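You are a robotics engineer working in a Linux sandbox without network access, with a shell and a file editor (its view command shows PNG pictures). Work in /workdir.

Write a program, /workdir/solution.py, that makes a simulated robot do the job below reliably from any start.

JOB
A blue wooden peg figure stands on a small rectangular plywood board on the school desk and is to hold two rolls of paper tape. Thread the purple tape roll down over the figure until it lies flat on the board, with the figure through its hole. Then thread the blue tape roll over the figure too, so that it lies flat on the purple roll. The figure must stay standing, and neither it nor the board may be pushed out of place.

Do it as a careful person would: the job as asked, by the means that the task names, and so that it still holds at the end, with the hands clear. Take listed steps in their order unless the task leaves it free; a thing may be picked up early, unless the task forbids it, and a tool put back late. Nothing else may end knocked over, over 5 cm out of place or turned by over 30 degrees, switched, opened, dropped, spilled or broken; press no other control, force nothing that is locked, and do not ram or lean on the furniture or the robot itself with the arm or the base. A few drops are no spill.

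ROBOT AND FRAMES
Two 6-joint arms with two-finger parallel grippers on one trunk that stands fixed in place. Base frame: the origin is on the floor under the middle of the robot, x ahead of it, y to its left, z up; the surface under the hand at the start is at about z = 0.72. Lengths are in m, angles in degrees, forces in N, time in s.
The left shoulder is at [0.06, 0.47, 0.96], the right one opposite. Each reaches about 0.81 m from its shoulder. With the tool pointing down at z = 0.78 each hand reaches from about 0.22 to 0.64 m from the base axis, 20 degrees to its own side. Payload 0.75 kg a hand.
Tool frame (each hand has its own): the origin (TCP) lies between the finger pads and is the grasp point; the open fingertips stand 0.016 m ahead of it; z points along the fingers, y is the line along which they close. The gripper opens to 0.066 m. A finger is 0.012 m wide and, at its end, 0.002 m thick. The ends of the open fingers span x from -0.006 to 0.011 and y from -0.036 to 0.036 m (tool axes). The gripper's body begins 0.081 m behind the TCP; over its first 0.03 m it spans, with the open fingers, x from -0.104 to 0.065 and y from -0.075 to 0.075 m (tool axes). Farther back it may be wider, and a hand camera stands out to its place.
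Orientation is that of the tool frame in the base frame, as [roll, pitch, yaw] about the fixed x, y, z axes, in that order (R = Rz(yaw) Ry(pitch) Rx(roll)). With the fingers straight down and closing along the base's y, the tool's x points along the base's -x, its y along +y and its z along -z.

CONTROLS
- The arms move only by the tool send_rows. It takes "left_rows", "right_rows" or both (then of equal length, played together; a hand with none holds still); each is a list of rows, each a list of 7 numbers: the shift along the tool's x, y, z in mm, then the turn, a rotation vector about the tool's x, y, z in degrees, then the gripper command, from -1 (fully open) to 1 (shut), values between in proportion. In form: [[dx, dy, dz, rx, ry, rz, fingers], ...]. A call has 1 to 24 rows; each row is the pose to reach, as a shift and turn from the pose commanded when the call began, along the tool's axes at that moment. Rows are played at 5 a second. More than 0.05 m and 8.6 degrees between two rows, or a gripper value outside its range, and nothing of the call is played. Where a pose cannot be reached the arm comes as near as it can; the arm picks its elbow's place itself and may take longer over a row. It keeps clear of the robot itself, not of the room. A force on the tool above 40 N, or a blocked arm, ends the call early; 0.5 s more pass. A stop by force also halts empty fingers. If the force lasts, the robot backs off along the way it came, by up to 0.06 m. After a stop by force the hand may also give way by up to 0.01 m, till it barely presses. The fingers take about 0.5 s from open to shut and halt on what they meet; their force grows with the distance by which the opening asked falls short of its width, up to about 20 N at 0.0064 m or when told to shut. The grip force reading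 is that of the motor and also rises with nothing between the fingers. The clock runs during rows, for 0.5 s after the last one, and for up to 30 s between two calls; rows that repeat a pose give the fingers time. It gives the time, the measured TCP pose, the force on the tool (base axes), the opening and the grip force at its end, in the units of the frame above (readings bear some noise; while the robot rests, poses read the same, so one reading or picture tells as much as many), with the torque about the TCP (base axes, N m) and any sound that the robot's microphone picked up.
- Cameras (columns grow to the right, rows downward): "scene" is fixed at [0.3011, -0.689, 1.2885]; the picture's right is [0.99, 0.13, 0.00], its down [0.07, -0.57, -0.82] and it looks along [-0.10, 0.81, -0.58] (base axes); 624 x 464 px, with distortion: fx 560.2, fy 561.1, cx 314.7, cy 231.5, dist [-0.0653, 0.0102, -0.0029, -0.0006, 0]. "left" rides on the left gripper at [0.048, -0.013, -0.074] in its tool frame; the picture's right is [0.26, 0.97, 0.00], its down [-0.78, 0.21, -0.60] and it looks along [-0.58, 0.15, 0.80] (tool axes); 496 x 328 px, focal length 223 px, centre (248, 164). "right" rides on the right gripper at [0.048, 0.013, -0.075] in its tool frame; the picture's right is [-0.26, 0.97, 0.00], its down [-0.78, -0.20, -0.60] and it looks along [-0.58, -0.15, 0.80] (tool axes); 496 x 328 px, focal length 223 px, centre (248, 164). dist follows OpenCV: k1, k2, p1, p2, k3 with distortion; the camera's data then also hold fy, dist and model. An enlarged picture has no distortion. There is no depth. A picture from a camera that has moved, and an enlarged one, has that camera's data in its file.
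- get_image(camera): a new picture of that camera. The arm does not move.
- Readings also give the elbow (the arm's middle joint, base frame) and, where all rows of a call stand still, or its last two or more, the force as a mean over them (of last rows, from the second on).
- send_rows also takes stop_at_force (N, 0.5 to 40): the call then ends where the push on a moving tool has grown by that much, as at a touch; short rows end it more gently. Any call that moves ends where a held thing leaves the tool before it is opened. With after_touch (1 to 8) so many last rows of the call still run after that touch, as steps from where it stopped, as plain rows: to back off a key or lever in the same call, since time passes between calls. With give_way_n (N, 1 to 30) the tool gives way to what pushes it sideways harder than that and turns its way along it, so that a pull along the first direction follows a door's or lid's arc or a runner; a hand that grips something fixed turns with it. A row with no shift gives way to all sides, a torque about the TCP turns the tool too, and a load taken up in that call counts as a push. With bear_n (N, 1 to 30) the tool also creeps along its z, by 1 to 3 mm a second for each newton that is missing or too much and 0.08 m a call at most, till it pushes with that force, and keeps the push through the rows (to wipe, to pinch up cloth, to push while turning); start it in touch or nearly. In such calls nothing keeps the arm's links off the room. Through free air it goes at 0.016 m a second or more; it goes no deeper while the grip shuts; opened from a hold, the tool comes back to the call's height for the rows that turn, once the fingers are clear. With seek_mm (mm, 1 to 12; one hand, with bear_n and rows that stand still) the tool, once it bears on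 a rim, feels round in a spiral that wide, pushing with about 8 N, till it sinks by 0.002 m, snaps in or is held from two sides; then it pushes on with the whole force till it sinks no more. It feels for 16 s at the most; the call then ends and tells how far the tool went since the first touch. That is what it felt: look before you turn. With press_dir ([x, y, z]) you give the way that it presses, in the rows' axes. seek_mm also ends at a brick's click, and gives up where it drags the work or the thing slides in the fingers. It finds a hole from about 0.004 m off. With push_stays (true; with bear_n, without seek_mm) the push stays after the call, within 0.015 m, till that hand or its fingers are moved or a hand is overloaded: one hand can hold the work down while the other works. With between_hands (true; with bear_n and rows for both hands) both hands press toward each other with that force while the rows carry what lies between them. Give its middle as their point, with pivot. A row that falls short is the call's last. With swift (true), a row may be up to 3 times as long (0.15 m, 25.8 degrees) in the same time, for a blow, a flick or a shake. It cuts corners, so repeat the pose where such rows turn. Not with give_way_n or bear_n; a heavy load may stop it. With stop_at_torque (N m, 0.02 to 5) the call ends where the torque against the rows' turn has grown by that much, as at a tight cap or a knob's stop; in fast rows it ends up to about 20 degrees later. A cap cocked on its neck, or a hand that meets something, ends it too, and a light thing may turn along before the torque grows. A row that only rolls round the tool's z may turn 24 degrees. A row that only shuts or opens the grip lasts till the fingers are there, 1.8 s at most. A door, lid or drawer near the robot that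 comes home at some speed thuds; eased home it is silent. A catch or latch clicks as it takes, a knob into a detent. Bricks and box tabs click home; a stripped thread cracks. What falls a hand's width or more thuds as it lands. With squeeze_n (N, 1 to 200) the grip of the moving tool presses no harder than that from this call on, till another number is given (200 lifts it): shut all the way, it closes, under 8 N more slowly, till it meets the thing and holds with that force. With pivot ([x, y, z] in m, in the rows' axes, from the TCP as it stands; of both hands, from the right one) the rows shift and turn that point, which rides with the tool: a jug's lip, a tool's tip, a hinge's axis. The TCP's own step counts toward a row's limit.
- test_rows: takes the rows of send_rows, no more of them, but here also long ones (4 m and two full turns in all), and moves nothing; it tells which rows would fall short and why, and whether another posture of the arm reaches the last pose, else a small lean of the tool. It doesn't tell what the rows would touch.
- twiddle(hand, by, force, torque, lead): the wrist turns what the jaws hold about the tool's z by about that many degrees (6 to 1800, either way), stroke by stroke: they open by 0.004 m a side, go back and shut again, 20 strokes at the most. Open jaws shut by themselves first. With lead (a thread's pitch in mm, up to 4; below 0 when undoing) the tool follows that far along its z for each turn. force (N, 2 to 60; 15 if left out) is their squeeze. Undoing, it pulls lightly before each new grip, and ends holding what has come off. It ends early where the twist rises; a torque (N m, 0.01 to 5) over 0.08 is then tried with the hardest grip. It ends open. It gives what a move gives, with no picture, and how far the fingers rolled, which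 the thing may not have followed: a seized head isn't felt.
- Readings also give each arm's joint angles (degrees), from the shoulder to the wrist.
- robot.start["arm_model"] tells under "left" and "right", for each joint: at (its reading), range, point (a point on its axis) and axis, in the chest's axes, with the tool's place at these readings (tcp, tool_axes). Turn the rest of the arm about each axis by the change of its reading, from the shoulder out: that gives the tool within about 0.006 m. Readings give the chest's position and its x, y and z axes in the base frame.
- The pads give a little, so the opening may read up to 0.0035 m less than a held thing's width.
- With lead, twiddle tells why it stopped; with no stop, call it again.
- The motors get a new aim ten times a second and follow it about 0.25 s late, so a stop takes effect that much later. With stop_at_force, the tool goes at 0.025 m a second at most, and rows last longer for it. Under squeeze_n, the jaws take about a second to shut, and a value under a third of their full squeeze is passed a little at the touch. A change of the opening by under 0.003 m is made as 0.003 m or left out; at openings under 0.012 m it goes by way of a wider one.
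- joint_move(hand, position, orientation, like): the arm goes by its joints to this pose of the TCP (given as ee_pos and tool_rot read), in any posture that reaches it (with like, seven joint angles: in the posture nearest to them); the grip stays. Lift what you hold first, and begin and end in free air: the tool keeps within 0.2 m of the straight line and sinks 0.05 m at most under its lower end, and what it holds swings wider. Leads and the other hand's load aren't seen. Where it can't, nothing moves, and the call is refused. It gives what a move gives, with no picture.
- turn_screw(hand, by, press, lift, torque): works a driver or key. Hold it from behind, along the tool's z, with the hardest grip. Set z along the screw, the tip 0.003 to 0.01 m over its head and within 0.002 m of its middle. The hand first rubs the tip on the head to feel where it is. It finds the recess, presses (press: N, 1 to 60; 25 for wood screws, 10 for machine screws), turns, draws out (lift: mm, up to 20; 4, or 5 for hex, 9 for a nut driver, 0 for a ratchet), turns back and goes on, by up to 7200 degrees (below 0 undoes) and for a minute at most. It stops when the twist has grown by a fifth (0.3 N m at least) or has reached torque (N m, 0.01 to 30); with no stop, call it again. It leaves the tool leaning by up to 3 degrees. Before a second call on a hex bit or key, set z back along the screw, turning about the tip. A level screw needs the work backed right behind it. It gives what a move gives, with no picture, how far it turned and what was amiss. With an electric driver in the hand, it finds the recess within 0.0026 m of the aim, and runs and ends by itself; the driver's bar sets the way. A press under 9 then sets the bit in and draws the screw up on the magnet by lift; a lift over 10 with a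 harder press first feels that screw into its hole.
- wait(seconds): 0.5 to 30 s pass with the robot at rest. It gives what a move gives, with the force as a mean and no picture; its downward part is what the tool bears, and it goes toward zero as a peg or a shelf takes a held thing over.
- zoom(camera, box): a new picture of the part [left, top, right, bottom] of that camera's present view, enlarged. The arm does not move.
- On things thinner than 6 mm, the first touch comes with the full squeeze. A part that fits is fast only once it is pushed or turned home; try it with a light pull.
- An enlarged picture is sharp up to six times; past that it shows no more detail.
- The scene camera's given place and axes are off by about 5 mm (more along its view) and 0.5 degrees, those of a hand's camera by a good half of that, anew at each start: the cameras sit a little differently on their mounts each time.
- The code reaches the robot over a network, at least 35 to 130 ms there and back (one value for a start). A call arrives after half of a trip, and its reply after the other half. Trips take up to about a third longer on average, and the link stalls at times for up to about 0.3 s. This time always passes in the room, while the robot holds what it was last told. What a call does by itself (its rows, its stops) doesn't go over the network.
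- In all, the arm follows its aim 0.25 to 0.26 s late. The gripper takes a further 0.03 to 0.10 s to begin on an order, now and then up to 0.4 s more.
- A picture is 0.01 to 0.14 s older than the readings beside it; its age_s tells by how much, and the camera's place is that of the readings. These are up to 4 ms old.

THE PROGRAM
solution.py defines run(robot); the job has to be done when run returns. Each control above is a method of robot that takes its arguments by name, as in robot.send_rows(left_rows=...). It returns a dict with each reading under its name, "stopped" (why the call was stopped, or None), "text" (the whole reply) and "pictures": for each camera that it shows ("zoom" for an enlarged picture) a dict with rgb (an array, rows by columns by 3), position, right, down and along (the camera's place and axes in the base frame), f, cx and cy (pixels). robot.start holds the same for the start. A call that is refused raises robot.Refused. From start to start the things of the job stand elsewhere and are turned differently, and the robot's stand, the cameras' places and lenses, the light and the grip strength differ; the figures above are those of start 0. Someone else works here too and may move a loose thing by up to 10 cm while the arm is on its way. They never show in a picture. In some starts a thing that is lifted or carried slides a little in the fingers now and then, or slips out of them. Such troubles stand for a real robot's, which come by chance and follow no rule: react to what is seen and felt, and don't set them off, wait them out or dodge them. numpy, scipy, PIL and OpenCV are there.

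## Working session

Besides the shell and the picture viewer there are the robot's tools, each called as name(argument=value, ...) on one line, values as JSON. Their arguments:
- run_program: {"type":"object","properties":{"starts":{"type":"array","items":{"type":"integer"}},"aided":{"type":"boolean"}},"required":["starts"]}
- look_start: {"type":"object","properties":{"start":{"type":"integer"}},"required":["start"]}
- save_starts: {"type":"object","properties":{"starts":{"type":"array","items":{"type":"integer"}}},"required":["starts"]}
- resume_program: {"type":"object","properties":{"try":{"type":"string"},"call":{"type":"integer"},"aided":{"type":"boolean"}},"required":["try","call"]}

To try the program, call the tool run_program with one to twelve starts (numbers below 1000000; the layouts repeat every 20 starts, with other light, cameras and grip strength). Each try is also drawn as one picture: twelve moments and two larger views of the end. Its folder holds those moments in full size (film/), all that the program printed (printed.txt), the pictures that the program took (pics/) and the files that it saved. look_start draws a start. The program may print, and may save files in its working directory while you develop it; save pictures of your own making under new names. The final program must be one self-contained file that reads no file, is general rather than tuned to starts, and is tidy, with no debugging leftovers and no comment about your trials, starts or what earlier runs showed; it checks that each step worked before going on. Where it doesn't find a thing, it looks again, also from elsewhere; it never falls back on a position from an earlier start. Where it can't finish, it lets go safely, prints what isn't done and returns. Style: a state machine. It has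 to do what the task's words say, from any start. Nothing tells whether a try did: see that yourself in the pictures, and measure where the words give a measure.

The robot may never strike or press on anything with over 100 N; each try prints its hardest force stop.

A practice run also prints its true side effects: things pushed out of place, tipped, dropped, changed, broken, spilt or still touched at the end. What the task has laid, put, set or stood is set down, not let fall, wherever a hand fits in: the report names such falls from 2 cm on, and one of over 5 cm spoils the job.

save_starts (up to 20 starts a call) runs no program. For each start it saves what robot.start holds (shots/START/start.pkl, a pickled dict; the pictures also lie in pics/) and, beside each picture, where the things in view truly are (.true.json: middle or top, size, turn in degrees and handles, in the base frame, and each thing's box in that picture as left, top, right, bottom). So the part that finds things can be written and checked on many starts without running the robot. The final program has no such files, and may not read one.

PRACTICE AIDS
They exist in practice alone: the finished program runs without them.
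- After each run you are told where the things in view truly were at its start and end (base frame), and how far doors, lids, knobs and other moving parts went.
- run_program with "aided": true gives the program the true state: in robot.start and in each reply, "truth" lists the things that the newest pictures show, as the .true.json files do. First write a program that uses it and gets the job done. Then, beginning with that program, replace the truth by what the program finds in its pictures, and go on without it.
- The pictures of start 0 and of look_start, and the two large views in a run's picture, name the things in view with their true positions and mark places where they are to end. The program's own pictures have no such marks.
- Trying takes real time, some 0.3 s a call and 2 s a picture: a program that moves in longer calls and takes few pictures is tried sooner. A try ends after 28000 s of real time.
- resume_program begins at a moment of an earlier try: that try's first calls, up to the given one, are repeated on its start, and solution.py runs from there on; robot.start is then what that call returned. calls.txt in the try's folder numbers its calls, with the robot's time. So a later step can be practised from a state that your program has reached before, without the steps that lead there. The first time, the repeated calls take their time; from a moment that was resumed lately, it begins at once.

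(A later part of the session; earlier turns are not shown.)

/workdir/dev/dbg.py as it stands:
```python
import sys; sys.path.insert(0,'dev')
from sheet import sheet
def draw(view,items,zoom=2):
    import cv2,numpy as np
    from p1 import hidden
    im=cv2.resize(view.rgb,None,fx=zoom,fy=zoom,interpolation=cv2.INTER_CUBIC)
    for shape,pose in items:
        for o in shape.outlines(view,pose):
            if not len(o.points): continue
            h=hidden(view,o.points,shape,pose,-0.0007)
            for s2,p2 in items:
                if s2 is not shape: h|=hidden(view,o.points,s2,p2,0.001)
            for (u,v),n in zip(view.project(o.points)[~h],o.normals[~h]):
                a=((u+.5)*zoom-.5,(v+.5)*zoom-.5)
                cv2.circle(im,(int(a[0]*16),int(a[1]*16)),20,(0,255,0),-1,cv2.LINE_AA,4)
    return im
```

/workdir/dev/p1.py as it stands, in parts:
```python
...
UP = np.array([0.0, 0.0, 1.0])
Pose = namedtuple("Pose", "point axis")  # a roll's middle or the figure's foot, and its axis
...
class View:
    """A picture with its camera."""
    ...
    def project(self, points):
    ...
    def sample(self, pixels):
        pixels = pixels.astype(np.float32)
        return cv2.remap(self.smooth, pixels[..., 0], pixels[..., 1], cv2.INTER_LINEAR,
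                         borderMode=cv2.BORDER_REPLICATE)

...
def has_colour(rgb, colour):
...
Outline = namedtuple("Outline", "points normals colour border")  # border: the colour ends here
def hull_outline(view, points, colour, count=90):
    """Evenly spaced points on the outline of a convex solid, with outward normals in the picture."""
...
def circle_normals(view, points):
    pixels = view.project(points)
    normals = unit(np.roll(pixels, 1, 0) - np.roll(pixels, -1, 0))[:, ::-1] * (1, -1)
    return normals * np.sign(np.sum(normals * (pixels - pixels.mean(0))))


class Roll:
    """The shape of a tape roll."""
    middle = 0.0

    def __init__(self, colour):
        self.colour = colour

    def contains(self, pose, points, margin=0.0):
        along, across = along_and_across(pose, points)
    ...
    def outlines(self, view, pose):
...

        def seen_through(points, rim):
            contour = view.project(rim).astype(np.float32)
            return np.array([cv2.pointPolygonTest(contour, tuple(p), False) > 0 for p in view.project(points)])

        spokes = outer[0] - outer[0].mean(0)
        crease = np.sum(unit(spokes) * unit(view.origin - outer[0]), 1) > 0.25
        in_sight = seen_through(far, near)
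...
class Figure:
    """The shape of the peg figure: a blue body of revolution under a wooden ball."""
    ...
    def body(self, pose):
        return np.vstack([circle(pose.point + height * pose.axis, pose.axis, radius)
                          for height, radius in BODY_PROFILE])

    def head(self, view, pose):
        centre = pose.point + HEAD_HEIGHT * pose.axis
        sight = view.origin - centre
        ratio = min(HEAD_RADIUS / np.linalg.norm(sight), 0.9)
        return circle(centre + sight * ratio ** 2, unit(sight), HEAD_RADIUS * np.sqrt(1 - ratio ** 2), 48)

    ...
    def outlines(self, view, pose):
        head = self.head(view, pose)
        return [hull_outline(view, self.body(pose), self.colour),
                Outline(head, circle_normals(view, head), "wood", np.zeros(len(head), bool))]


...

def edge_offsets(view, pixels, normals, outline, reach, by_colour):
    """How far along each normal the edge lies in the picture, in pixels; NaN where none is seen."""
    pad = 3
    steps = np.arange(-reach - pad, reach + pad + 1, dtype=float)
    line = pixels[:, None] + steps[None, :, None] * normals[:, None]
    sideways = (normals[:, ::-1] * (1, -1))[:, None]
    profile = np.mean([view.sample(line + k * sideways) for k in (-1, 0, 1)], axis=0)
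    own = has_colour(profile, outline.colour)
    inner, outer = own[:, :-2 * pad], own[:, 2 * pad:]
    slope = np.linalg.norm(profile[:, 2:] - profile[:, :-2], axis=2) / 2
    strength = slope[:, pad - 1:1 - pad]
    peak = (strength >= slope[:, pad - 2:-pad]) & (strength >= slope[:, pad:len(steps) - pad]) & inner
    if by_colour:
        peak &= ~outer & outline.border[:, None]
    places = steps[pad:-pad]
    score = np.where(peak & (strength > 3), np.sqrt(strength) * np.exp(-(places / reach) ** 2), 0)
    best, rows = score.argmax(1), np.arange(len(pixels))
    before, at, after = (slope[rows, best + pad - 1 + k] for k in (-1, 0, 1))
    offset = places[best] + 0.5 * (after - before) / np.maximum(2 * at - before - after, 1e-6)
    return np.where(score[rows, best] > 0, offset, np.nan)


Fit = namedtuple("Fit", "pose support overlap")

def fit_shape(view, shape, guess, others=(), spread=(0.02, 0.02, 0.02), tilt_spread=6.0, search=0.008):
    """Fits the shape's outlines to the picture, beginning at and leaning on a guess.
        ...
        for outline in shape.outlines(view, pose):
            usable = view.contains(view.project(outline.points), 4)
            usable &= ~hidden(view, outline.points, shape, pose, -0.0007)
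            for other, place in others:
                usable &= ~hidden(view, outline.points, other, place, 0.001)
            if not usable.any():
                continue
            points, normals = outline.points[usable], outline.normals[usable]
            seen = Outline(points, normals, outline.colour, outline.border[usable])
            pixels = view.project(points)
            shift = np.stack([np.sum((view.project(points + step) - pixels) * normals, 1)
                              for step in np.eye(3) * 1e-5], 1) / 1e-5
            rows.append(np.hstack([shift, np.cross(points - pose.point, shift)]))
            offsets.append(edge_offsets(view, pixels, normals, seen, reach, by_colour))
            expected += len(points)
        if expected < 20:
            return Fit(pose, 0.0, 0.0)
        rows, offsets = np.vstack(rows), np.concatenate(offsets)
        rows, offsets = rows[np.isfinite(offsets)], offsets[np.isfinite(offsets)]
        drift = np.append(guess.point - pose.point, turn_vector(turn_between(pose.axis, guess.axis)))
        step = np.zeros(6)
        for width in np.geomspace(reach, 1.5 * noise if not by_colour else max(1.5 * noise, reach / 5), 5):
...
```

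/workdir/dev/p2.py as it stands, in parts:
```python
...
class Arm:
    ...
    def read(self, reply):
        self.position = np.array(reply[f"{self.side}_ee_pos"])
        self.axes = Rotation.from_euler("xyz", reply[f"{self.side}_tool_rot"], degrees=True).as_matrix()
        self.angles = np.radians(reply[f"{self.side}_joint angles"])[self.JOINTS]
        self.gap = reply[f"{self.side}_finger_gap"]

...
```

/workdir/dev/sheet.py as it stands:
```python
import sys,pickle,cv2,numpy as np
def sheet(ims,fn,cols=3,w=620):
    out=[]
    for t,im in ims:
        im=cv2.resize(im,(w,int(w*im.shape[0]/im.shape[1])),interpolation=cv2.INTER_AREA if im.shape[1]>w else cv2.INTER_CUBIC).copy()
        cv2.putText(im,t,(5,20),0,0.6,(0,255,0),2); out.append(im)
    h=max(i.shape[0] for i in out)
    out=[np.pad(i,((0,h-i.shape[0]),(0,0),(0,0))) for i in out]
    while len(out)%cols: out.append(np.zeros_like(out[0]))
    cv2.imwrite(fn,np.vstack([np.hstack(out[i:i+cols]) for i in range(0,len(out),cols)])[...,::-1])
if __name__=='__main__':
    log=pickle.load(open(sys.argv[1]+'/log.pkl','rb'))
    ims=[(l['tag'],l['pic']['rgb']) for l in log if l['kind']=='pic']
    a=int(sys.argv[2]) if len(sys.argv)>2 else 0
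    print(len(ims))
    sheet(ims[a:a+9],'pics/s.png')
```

```bash
cd /workdir; for r in runs/005_start1 runs/005_start4; do grep -v '^  move.*\] $' $r/printed.txt | sed 's/  */ /g;s/bias.*trail \[[^]]*\]//' | cut -c1-220; done; python dev/sheet.py runs/005_start1 14
```

```text
purple right 9.787819056713978
tip [ 4. 0. -2.3] roll err [-1. -1.1 0.9] [ 0.1 -1.5] 0.9663461538461539 0.9245143840668798
tip [ 3.8 -0.1 -2.1] roll err [-0.5 -2.1 0.9] [ 0.2 -1.4] 0.9858490566037735 0.9348160821214714
tip [ 3.7 0.3 -2.9] roll err [-0.2 -3. 0.9] [ 0.2 -1.4] 0.9811320754716981 0.9455040871934605
gap 0.044
gap 0.044
true roll [ 4. 4. 95.] 1 fig [0.51, -0.06, 0.758] 0 read [-4.5 -5.3 -1.7]
true roll [ 0. -2. 94.] 2 fig [0.51, -0.06, 0.758] 0 read [-4.4 -5.2 -1.2]
true roll [-1. 0. 96.] 1 fig [0.51, -0.06, 0.758] 0 read [-4.2 -4.8 -1. ]
true roll [ 1. 0. 79.] 2 fig [0.51, -0.06, 0.758] 0 read [-5. -4.9 -0.8]
true roll [-1. 1. 68.] 1 fig [0.51, -0.06, 0.758] 0 read [-4.3 -5.8 -1.3]
true roll [ 0. 0. 56.] 2 fig [0.51, -0.06, 0.758] 0 read [-4.5 -5.7 -1.5]
true roll [ 0. 0. 45.] 2 fig [0.51, -0.06, 0.758] 0 read [-4.2 -6.2 -1.5]
true roll [ 2. 0. 38.] 2 fig [0.51, -0.06, 0.758] 0 read [-4.7 -5.3 -1. ]
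true roll [ 0. 0. 26.] 1 fig [0.51, -0.06, 0.758] 0 read [-4.6 -5.4 -0.9]
true roll [ 0. 1. 19.] 1 fig [0.51, -0.06, 0.758] 0 read [-4.8 -6.1 -1.3]
blue left 33.45958590388479
tip [-0.4 -1.4 2.3] roll err [ 0.4 0.9 -0.4] [0.5 0.5] 0.9879518072289156 0.9427131927598432
tip [-0.8 -1.5 2.2] roll err [ 1.1 1.3 -0.4] [0.6 0.3] 1.0 0.9388165680473373
tip [-0.5 -1.7 1.9] roll err [ 1.6 1.3 -0.4] [0.7 0.3] 0.9747474747474747 0.9455111015767457
gap 0.0434
gap 0.0434
true roll [-4. 4. 85.] 9 fig [0.508, -0.058, 0.758] 0 read [ 4.3 -3.6 8.7]
true roll [ 0. -1. 95.] 9 fig [0.508, -0.058, 0.758] 0 read [ 4.3 -2.8 8.5]
 move left [-0.8 0.6 0. ] err [ 0.1 -0.5 -2.4] [-0.6 0.1 -0. ]  stopped in row 4 (left hand): the force on the tool passed its limit at 40 N (the readings are from after the stop); the commanded pose is now the measured 
true roll [ 0. 0. 92.] 9 fig [0.508, -0.058, 0.758] 0 read [ 3.9 -3.3 9.1]
true roll [ 0. 0. 79.] 9 fig [0.508, -0.058, 0.758] 0 read [ 3.8 -3.1 9.1]
true roll [ 0. 1. 68.] 9 fig [0.508, -0.058, 0.758] 0 read [ 3.7 -3.2 8.4]
true roll [ 0. 0. 56.] 9 fig [0.508, -0.058, 0.758] 0 read [ 3.7 -3.2 9.1]
true roll [ 0. 1. 44.] 13 fig [0.508, -0.058, 0.758] 0 read [ 4.2 -3. 10.8]
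true roll [ 0. 0. 36.] 13 fig [0.51, -0.06, 0.758] 0 read [ 4. -3.4 10.7]
true roll [ 1. -1. 27.] 13 fig [0.511, -0.061, 0.758] 0 read [ 3.6 -3.2 10.8]
purple right 9.787819056713978
tip [0.7 0.6 2.1] roll err [20. 59. 0.5] [0. 0.] 0.0 0.0
tip [0.6 0.3 2.1] roll err [-3.3 -6.2 -2.1] [ 3.9 -0. ] 0.9476190476190476 0.9264960971379012
tip [1.2 0.6 2. ] roll err [-0.5 -6.2 -3. ] [3.7 0.3] 0.9528301886792453 0.9417026034179844
tip [0.6 0.1 1. ] roll err [ 0.5 -5.8 -2.9] [3.7 0.3] 0.957345971563981 0.9482564679415073
gap 0.0432
gap 0.0432
true roll [-3. 8. 96.] 2 fig [0.46, -0.11, 0.758] 0 read [ 1.9 -9.2 -2.4]
true roll [ 1. -1. 96.] 2 fig [0.46, -0.11, 0.758] 0 read [ 2.3 -8.4 -3. ]
true roll [ 0. 1. 95.] 2 fig [0.46, -0.11, 0.758] 0 read [ 1.7 -9.1 -2.8]
true roll [-1. -1. 77.] 2 fig [0.46, -0.11, 0.758] 0 read [ 1.9 -8.8 -0.4]
true roll [ 0. 0. 67.] 2 fig [0.46, -0.11, 0.758] 0 read [ 1.7 -9.1 0.3]
true roll [ 0. 0. 56.] 2 fig [0.46, -0.11, 0.758] 0 read [ 2.2 -8.8 0.1]
true roll [ 0. 0. 46.] 2 fig [0.46, -0.11, 0.758] 0 read [ 2.1 -8.8 -1. ]
true roll [ 1. 0. 29.] 3 fig [0.46, -0.11, 0.758] 0 read [ 1.5 -8.6 6.6]
true roll [-1. 1. 26.] 3 fig [0.46, -0.11, 0.758] 0 read [ 2.4 -9.1 7. ]
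true roll [ 0. 0. 19.] 3 fig [0.46, -0.11, 0.758] 0 read [ 1.8 -9. 6.3]
blue right 13.864395657374134
tip [0.3 0.2 1. ] roll err [ 2.4 -12.5 -2.3] [2.8 2. ] 0.9753694581280788 0.9222767419038272
tip [0.9 0.1 2.2] roll err [ 4.2 -11.1 -3.5] [2.8 2. ] 0.9906542056074766 0.9281269446172993
 move right [ 1.2 1.3 -1.1] err [-0.7 -1.1 1.2] [-0. 0.3 0.3]  stopped in row 1 (right hand): the force on the tool passed its limit at 40 N (the readings are from after the stop); the commanded pose is now the measured 
tip [1.2 0.1 2. ] roll err [ 5.6 -9.8 -3.1] [3. 2.] 1.0 0.939066852367688
gap 0.0445
gap 0.0444
true roll [-1. 11. 98.] 0 fig [0.46, -0.11, 0.758] 0 read [ 1.1 -10. -3.1]
true roll [ 1. 0. 96.] 1 fig [0.46, -0.11, 0.758] 0 read [ 0.3 -9.7 -3.6]
true roll [-1. 0. 95.] 0 fig [0.46, -0.11, 0.758] 0 read [ 1.1 -9.8 -3.3]
true roll [ 0. 0. 80.] 0 fig [0.46, -0.11, 0.758] 0 read [ 0.8 -9.5 -3.2]
true roll [ 0. 1. 69.] 0 fig [0.46, -0.11, 0.758] 0 read [ 0.9 -10.5 -3.7]
true roll [-1. 0. 55.] 0 fig [0.46, -0.11, 0.758] 0 read [ 1.6 -10.2 -3.2]
true roll [ 1. 0. 46.] 0 fig [0.46, -0.11, 0.758] 0 read [ 0.8 -10.1 -3.2]
true roll [ 1. 0. 37.] 0 fig [0.46, -0.11, 0.758] 0 read [ 0.8 -10.2 -3.8]
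true roll [-1. 0. 26.] 0 fig [0.46, -0.11, 0.758] 0 read [ 1.3 -10. -3.4]
30
```

View /workdir/runs/005_start1/film.png

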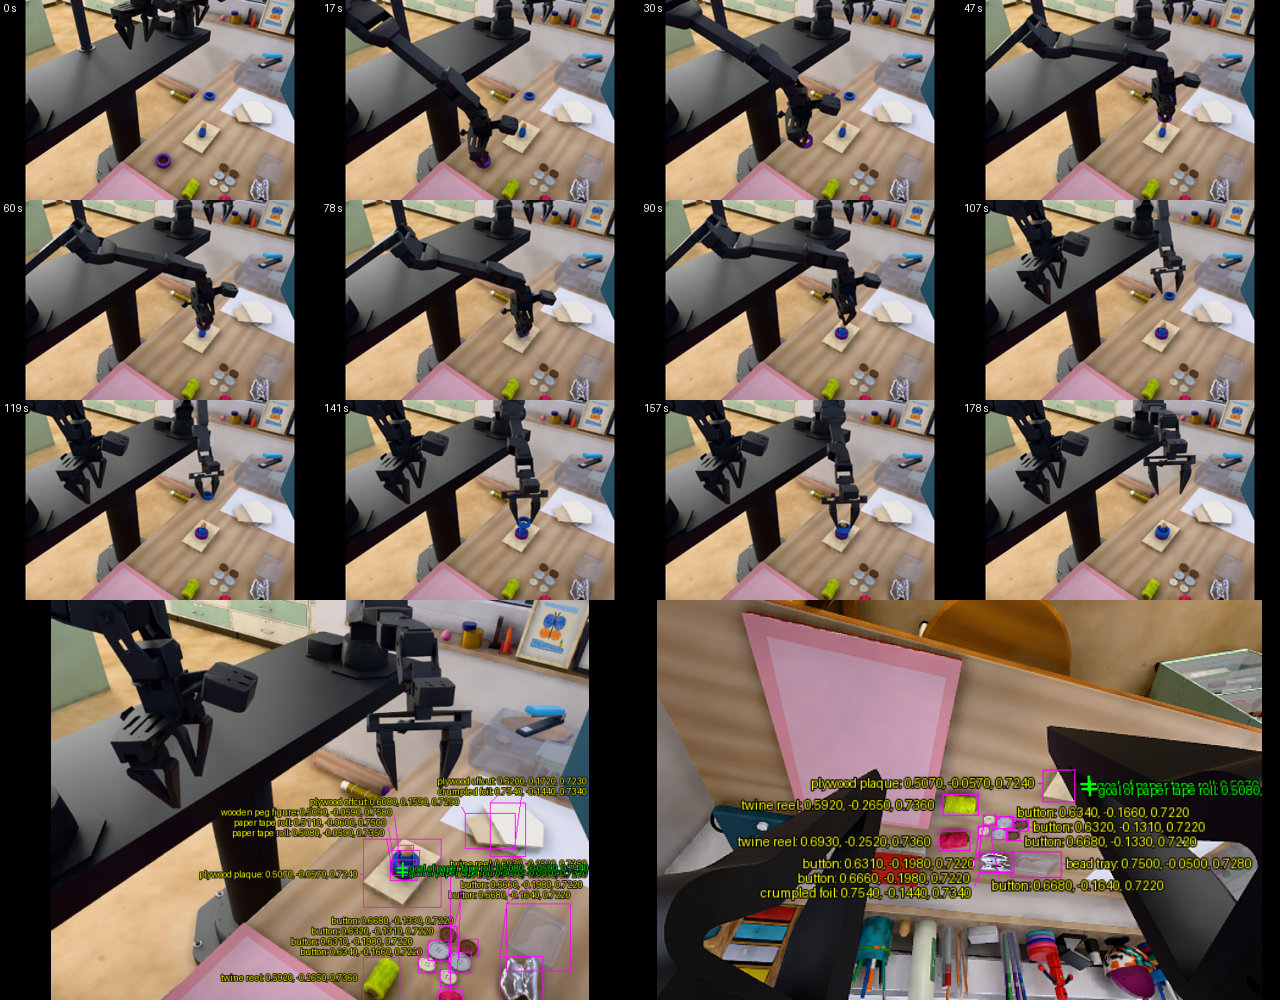

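```bash
cd /workdir; grep -B1 -A8 'true roll \[ 0.  1. 19' runs/005_start1/printed.txt | sed 's/  */ /g' | cut -c1-150;  python - <<'E'
import pickle,sys
sys.path.insert(0,'dev')
from sheet import sheet
ims=[]
for r in (1,4):
    log=pickle.load(open(f'runs/005_start{r}/log.pkl','rb'))
    print([(i,l['tag']) for i,l in enumerate(log)][::4])
    for i,l in enumerate(log):
        if r==1 and 12<i<17: print(i,l['tag'],[(t['name'][:5],t['centre']) for t in l['truth'] if t['name'] in('plywood plaque','wooden peg figure')])
    for i in {1:[4,7,9,11,14,19,22,24,26,28],4:[6,10,12,21,24,27]}[r]: ims.append((f'{r} {i} '+log[i]['tag'],log[i]['pic']['rgb']))
sheet(ims,'pics/s.png',cols=4,w=480)
E
```

```text
 move right [-0.9 0.3 -0.6] err [0.1 0.4 0.6] [ 0.1 -0. 0.1] bias [-0.3 -9.6 4.4 -2.7 -3.8 0.8] trail [ 1.4 13.3 1.6 1.4 1.7 2.9] 
true roll [ 0. 1. 19.] 1 fig [0.51, -0.06, 0.758] 0 read [-4.8 -6.1 -1.3]
 move right [ -0.7 -0.7 -10.5] err [-0.4 0.5 -0.5] [0.1 0.2 0.1] bias [ -0.4 -10. 4.9 -2.7 -4.6 0.8] trail [ 1.4 13.1 1.7 1.4 2. 2.9] 
 move right [ 0. 0. 90.] err [-0.8 -2.1 -4. ] [-0.1 0.5 0.1] bias [ 0.9 -9.9 6.4 -2.7 -6.1 0.8] trail [ 1.2 13.1 1.3 1.4 1.7 2.9] 
 move right [ 0. 0. 80.] err [-0.5 0.2 -5.3] [-0.2 0.6 0.1] bias [ 0.3 -9.8 7.7 -2.7 -7.4 0.8] trail [ 1.3 13.1 1.2 1.4 1.6 2.9] 
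blue left 33.45958590388479
 move right [-277.3 -150.7 92.7] err [-0.6 -0.8 3.4] [ 0.3 -1.6 0.4] bias [ 3.8 0.8 2.4 -6.3 0.9 8.7] trail [ 0.9 12. 0.1 1. 2.4 1.8] 
 move left [ 176.9 -68.4 -120.9] err [-0.5 -1.6 -3.1] [ 0.1 0.8 -0.5] bias [ 1.2 -0.9 1.5 -7.6 -6. 8.1] trail [1.4 8. 3.6 2.7 2.8 1.2] 
 move left [ -1.8 1.6 -80.5] err [ 0.8 -1.9 1.3] [-0.4 -0.6 0.2] bias [ 0.1 -0. -0. -7.6 -0.5 15.9] trail [2. 8.2 2.8 2.7 2.2 5. ] 
 move left [-0.8 1.9 -1.3] err [-2.2 -0.4 -1.9] [-0.9 0.6 0.9] bias [ 0.2 -0.3 -0.3 -16.4 -3. 16.6] trail [2. 8.1 3. 4.2 0. 5. ] 
[(0, 'purple pick 0.06'), (4, 'purple h'), (8, 'purple h'), (12, 'purple h'), (16, 'blue pick 0.025'), (20, 'blue h'), (24, 'blue h'), (28, 'blue end')]
13 purple end [('plywo', [0.51, -0.06, 0.724]), ('woode', [0.51, -0.06, 0.758])]
14 purple after [('plywo', [0.507, -0.057, 0.724]), ('woode', [0.508, -0.058, 0.758])]
15 blue pick 0.06 [('plywo', [0.507, -0.057, 0.724]), ('woode', [0.508, -0.058, 0.758])]
16 blue pick 0.025 [('plywo', [0.507, -0.057, 0.724]), ('woode', [0.508, -0.058, 0.758])]
[(0, 'purple pick 0.06'), (4, 'purple pick 0.0'), (8, 'purple h'), (12, 'purple h'), (16, 'purple after'), (20, 'blue h'), (24, 'blue h'), (28, 'blue h')]
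```

View /workdir/pics/s.png

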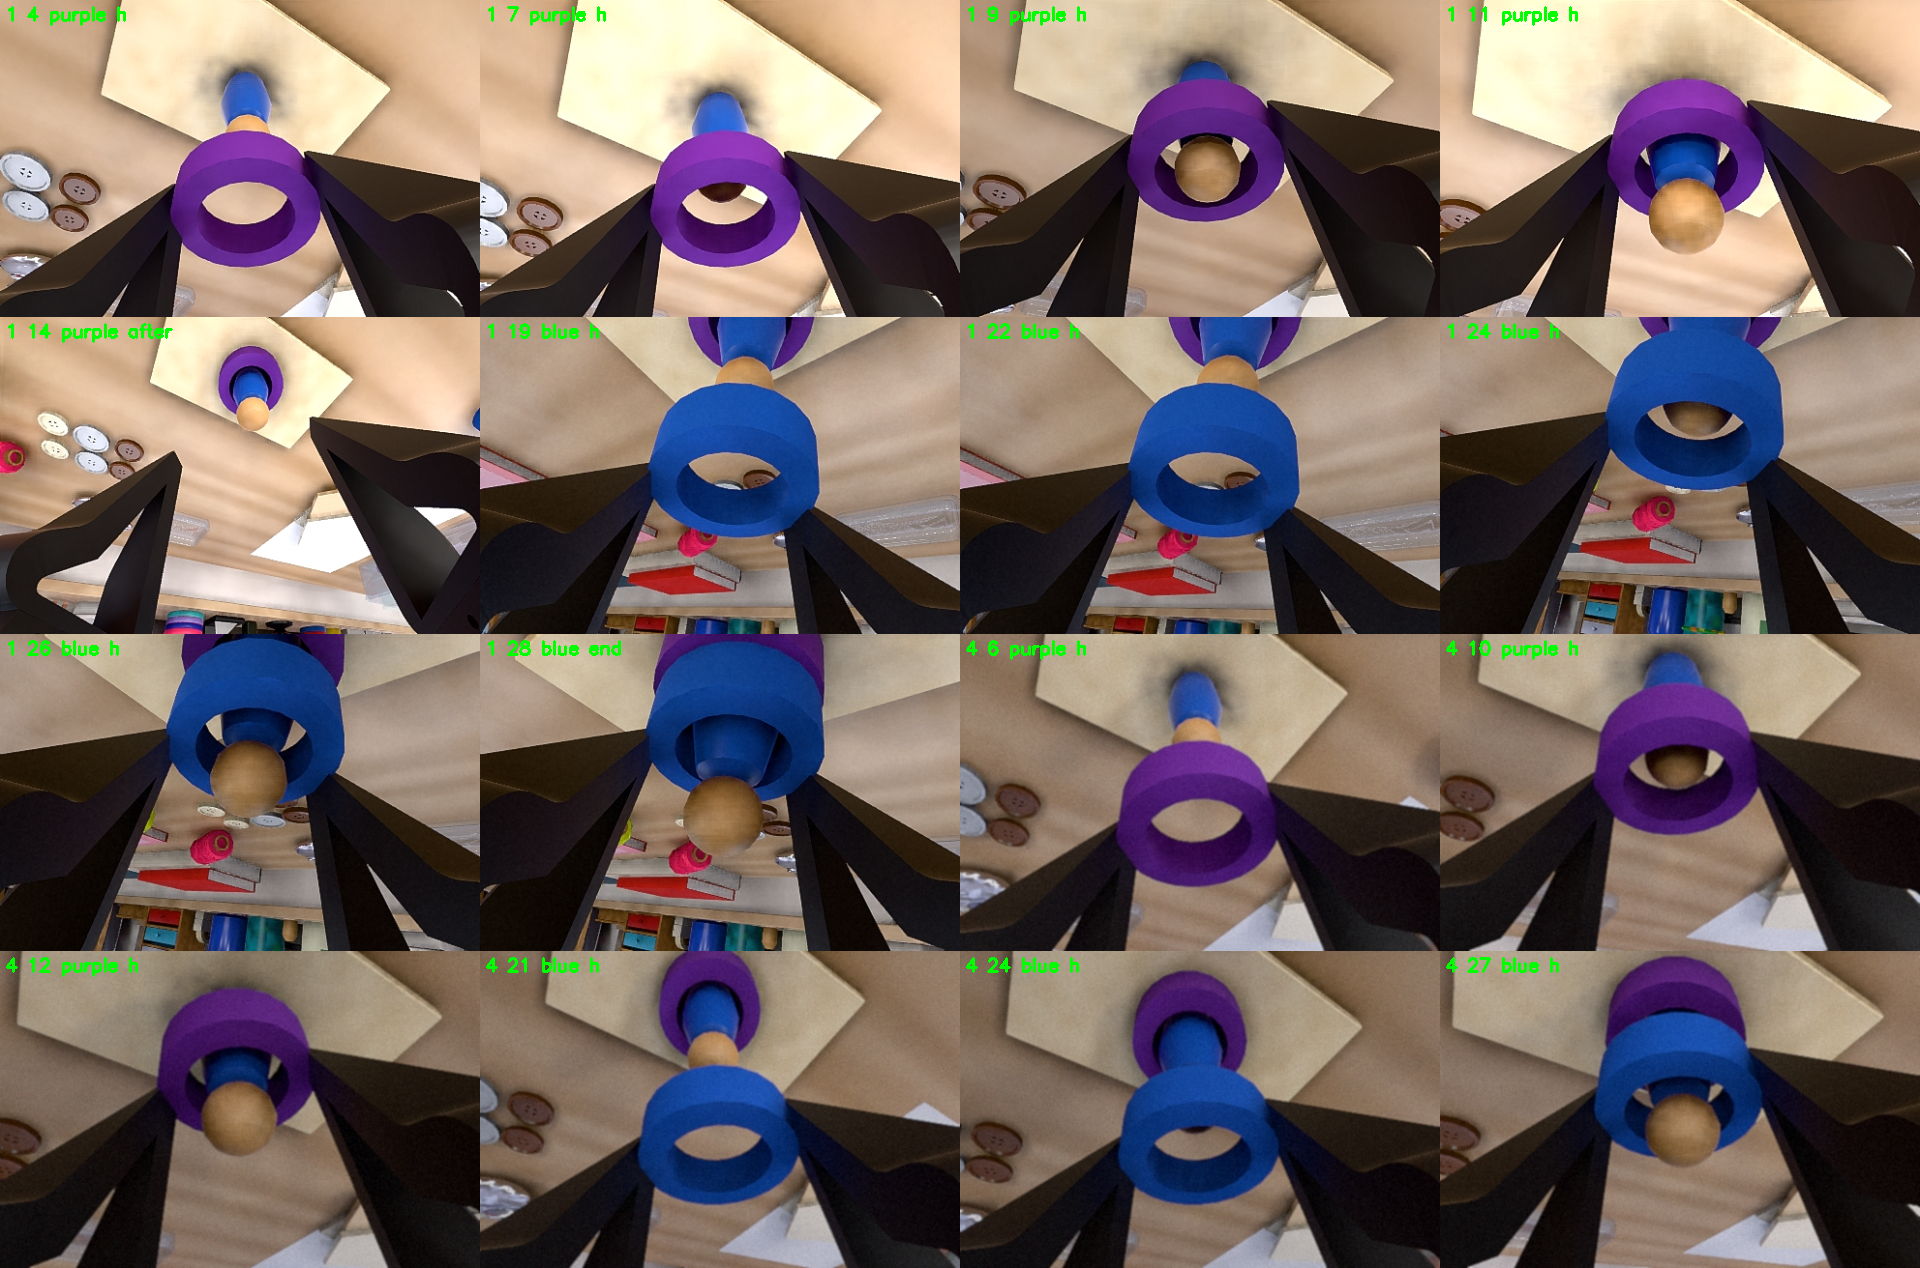

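```bash
cd /workdir; python - <<'E'
s=open('dev/p1.py').read()
a=s.index('def edge_offsets'); b=s.index('Fit = namedtuple')
s=s[:a]+'''def edge_offsets(view, pixels, normals, colour, border, reach, by_colour):
    """How far along each normal the edge lies in the picture, in pixels; NaN where none is seen."""
    pad = 4
    steps = np.arange(-reach - pad, reach + pad + 1, dtype=float)
    line = pixels[:, None] + steps[None, :, None] * normals[:, None]
    sideways = (normals[:, ::-1] * (1, -1))[:, None]
    profile = np.mean([view.sample(line + k * sideways) for k in (-1, 0, 1)], axis=0)
    own = has_colour(profile, colour)
    places, rows = steps[pad:-pad], np.arange(len(pixels))

    def shifted(values, by):
        return values[:, pad + by:len(steps) - pad + by]

    if by_colour:
        ends = shifted(own, -2) & shifted(own, 0) & ~shifted(own, 1) & ~shifted(own, 3) & border[:, None]
        best = np.where(ends, abs(places), np.inf).argmin(1)
        return np.where(ends[rows, best], places[best] + 0.5, np.nan)
    slope = np.linalg.norm(np.gradient(profile, axis=1), axis=2)
    before, at, after = (shifted(slope, by) for by in (-1, 0, 1))
    peak = (at >= before) & (at >= after) & (at > 2.5) & (shifted(own, -2) | shifted(own, -4))
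    score = np.where(peak, np.sqrt(at) * np.exp(-(places / reach) ** 2), 0)
    best = score.argmax(1)
    offsets = places + 0.5 * (after - before) / np.maximum(2 * at - before - after, 1e-6)
    return np.where(score[rows, best] > 0, offsets[rows, best], np.nan)


'''+s[b:]
s=s.replace("""            seen = Outline(points, normals, outline.colour, outline.border[usable])
""","")
s=s.replace("edge_offsets(view, pixels, normals, seen, reach, by_colour)","edge_offsets(view, pixels, normals, outline.colour, outline.border[usable], reach, by_colour)")
s=s.replace("""        head = self.head(view, pose)
        return [hull_outline(view, self.body(pose), self.colour),
                Outline(head, circle_normals(view, head), "wood", np.zeros(len(head), bool))]
""","""        body, head = self.body(pose), self.head(view, pose)
        normals, collar = circle_normals(view, head), within(view, head, body, 2)
        return [hull_outline(view, body, self.colour),
                Outline(head[collar], -normals[collar], self.colour, collar[collar]),
                Outline(head[~collar], normals[~collar], "wood", collar[~collar])]
""")
s=s.replace("""
        def seen_through(points, rim):
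            contour = view.project(rim).astype(np.float32)
            return np.array([cv2.pointPolygonTest(contour, tuple(p), False) > 0 for p in view.project(points)])

""","").replace("seen_through(","within(view, ")
s=s.replace('''class Roll:''','''def within(view, points, solid, margin=0.0):
    """Which of the points appear inside the outline of a convex solid, by margin pixels."""
    hull = cv2.convexHull(view.project(solid).astype(np.float32))
    return np.array([cv2.pointPolygonTest(hull, tuple(pixel), True) > margin for pixel in view.project(points)])


class Roll:''')
open('dev/p1.py','w').write(s)
E
cat > dev/t2.py <<'E'
import sys,pickle,time,json; sys.path.insert(0,'dev')
import p1
from p1 import *
from dbg import *
np.set_printoptions(precision=2,suppress=True,linewidth=200)
pic=json.load(open('runs/002_start0/pics/003_zoom.json')); pic['rgb']=cv2.imread('runs/002_start0/pics/003_zoom.png')[...,::-1].copy()
v=View(pic); sh=Figure(); tr=np.array([.41,-.11,.728])
f=fit_shape(v,sh,Pose(tr,UP),spread=(.02,.02,.0001),tilt_spread=0.3,search=0.01); f=fit_shape(v,sh,Pose(np.r_[f.pose.point[:2],.728],UP),spread=(.02,.02,.0001),tilt_spread=0.3,search=0.003)
print(f)
a=draw(v,[(sh,f.pose)],4)[500:1550,1000:1700]
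l=pickle.load(open('runs/005_start1/log.pkl','rb'))[4]
v=View(l['pic'],l['R']@l['shift']); tr=np.array([.51,-.06,.728]); 
r=fit_shape(v,Roll('purple'),Pose(l['p']+l['R']@[.003,0,.011],UP)); print(r)
f=fit_shape(v,sh,Pose(tr,UP),[(Roll('purple'),r.pose)]); print(f)
b=draw(v,[(sh,f.pose),(Roll('purple'),r.pose)],8)[400:1450,1700:2400]
sheet([('',a),('',b)],'pics/s.png',cols=2,w=700)
E
python dev/t2.py
```

```text
Fit(pose=Pose(point=array([ 0.42, -0.12,  0.73]), axis=array([-0., -0.,  1.])), support=np.float64(0.3064516129032258), overlap=np.float64(0.830748904804951))
Fit(pose=Pose(point=array([ 0.51, -0.06,  0.82]), axis=array([-0.02, -0.02,  1.  ])), support=np.float64(0.9528301886792453), overlap=np.float64(0.9089122718052738))
Fit(pose=Pose(point=array([ 0.51, -0.06,  0.72]), axis=array([ 0.04, -0.01,  1.  ])), support=np.float64(0.7411764705882353), overlap=np.float64(0.8123732251521298))
```

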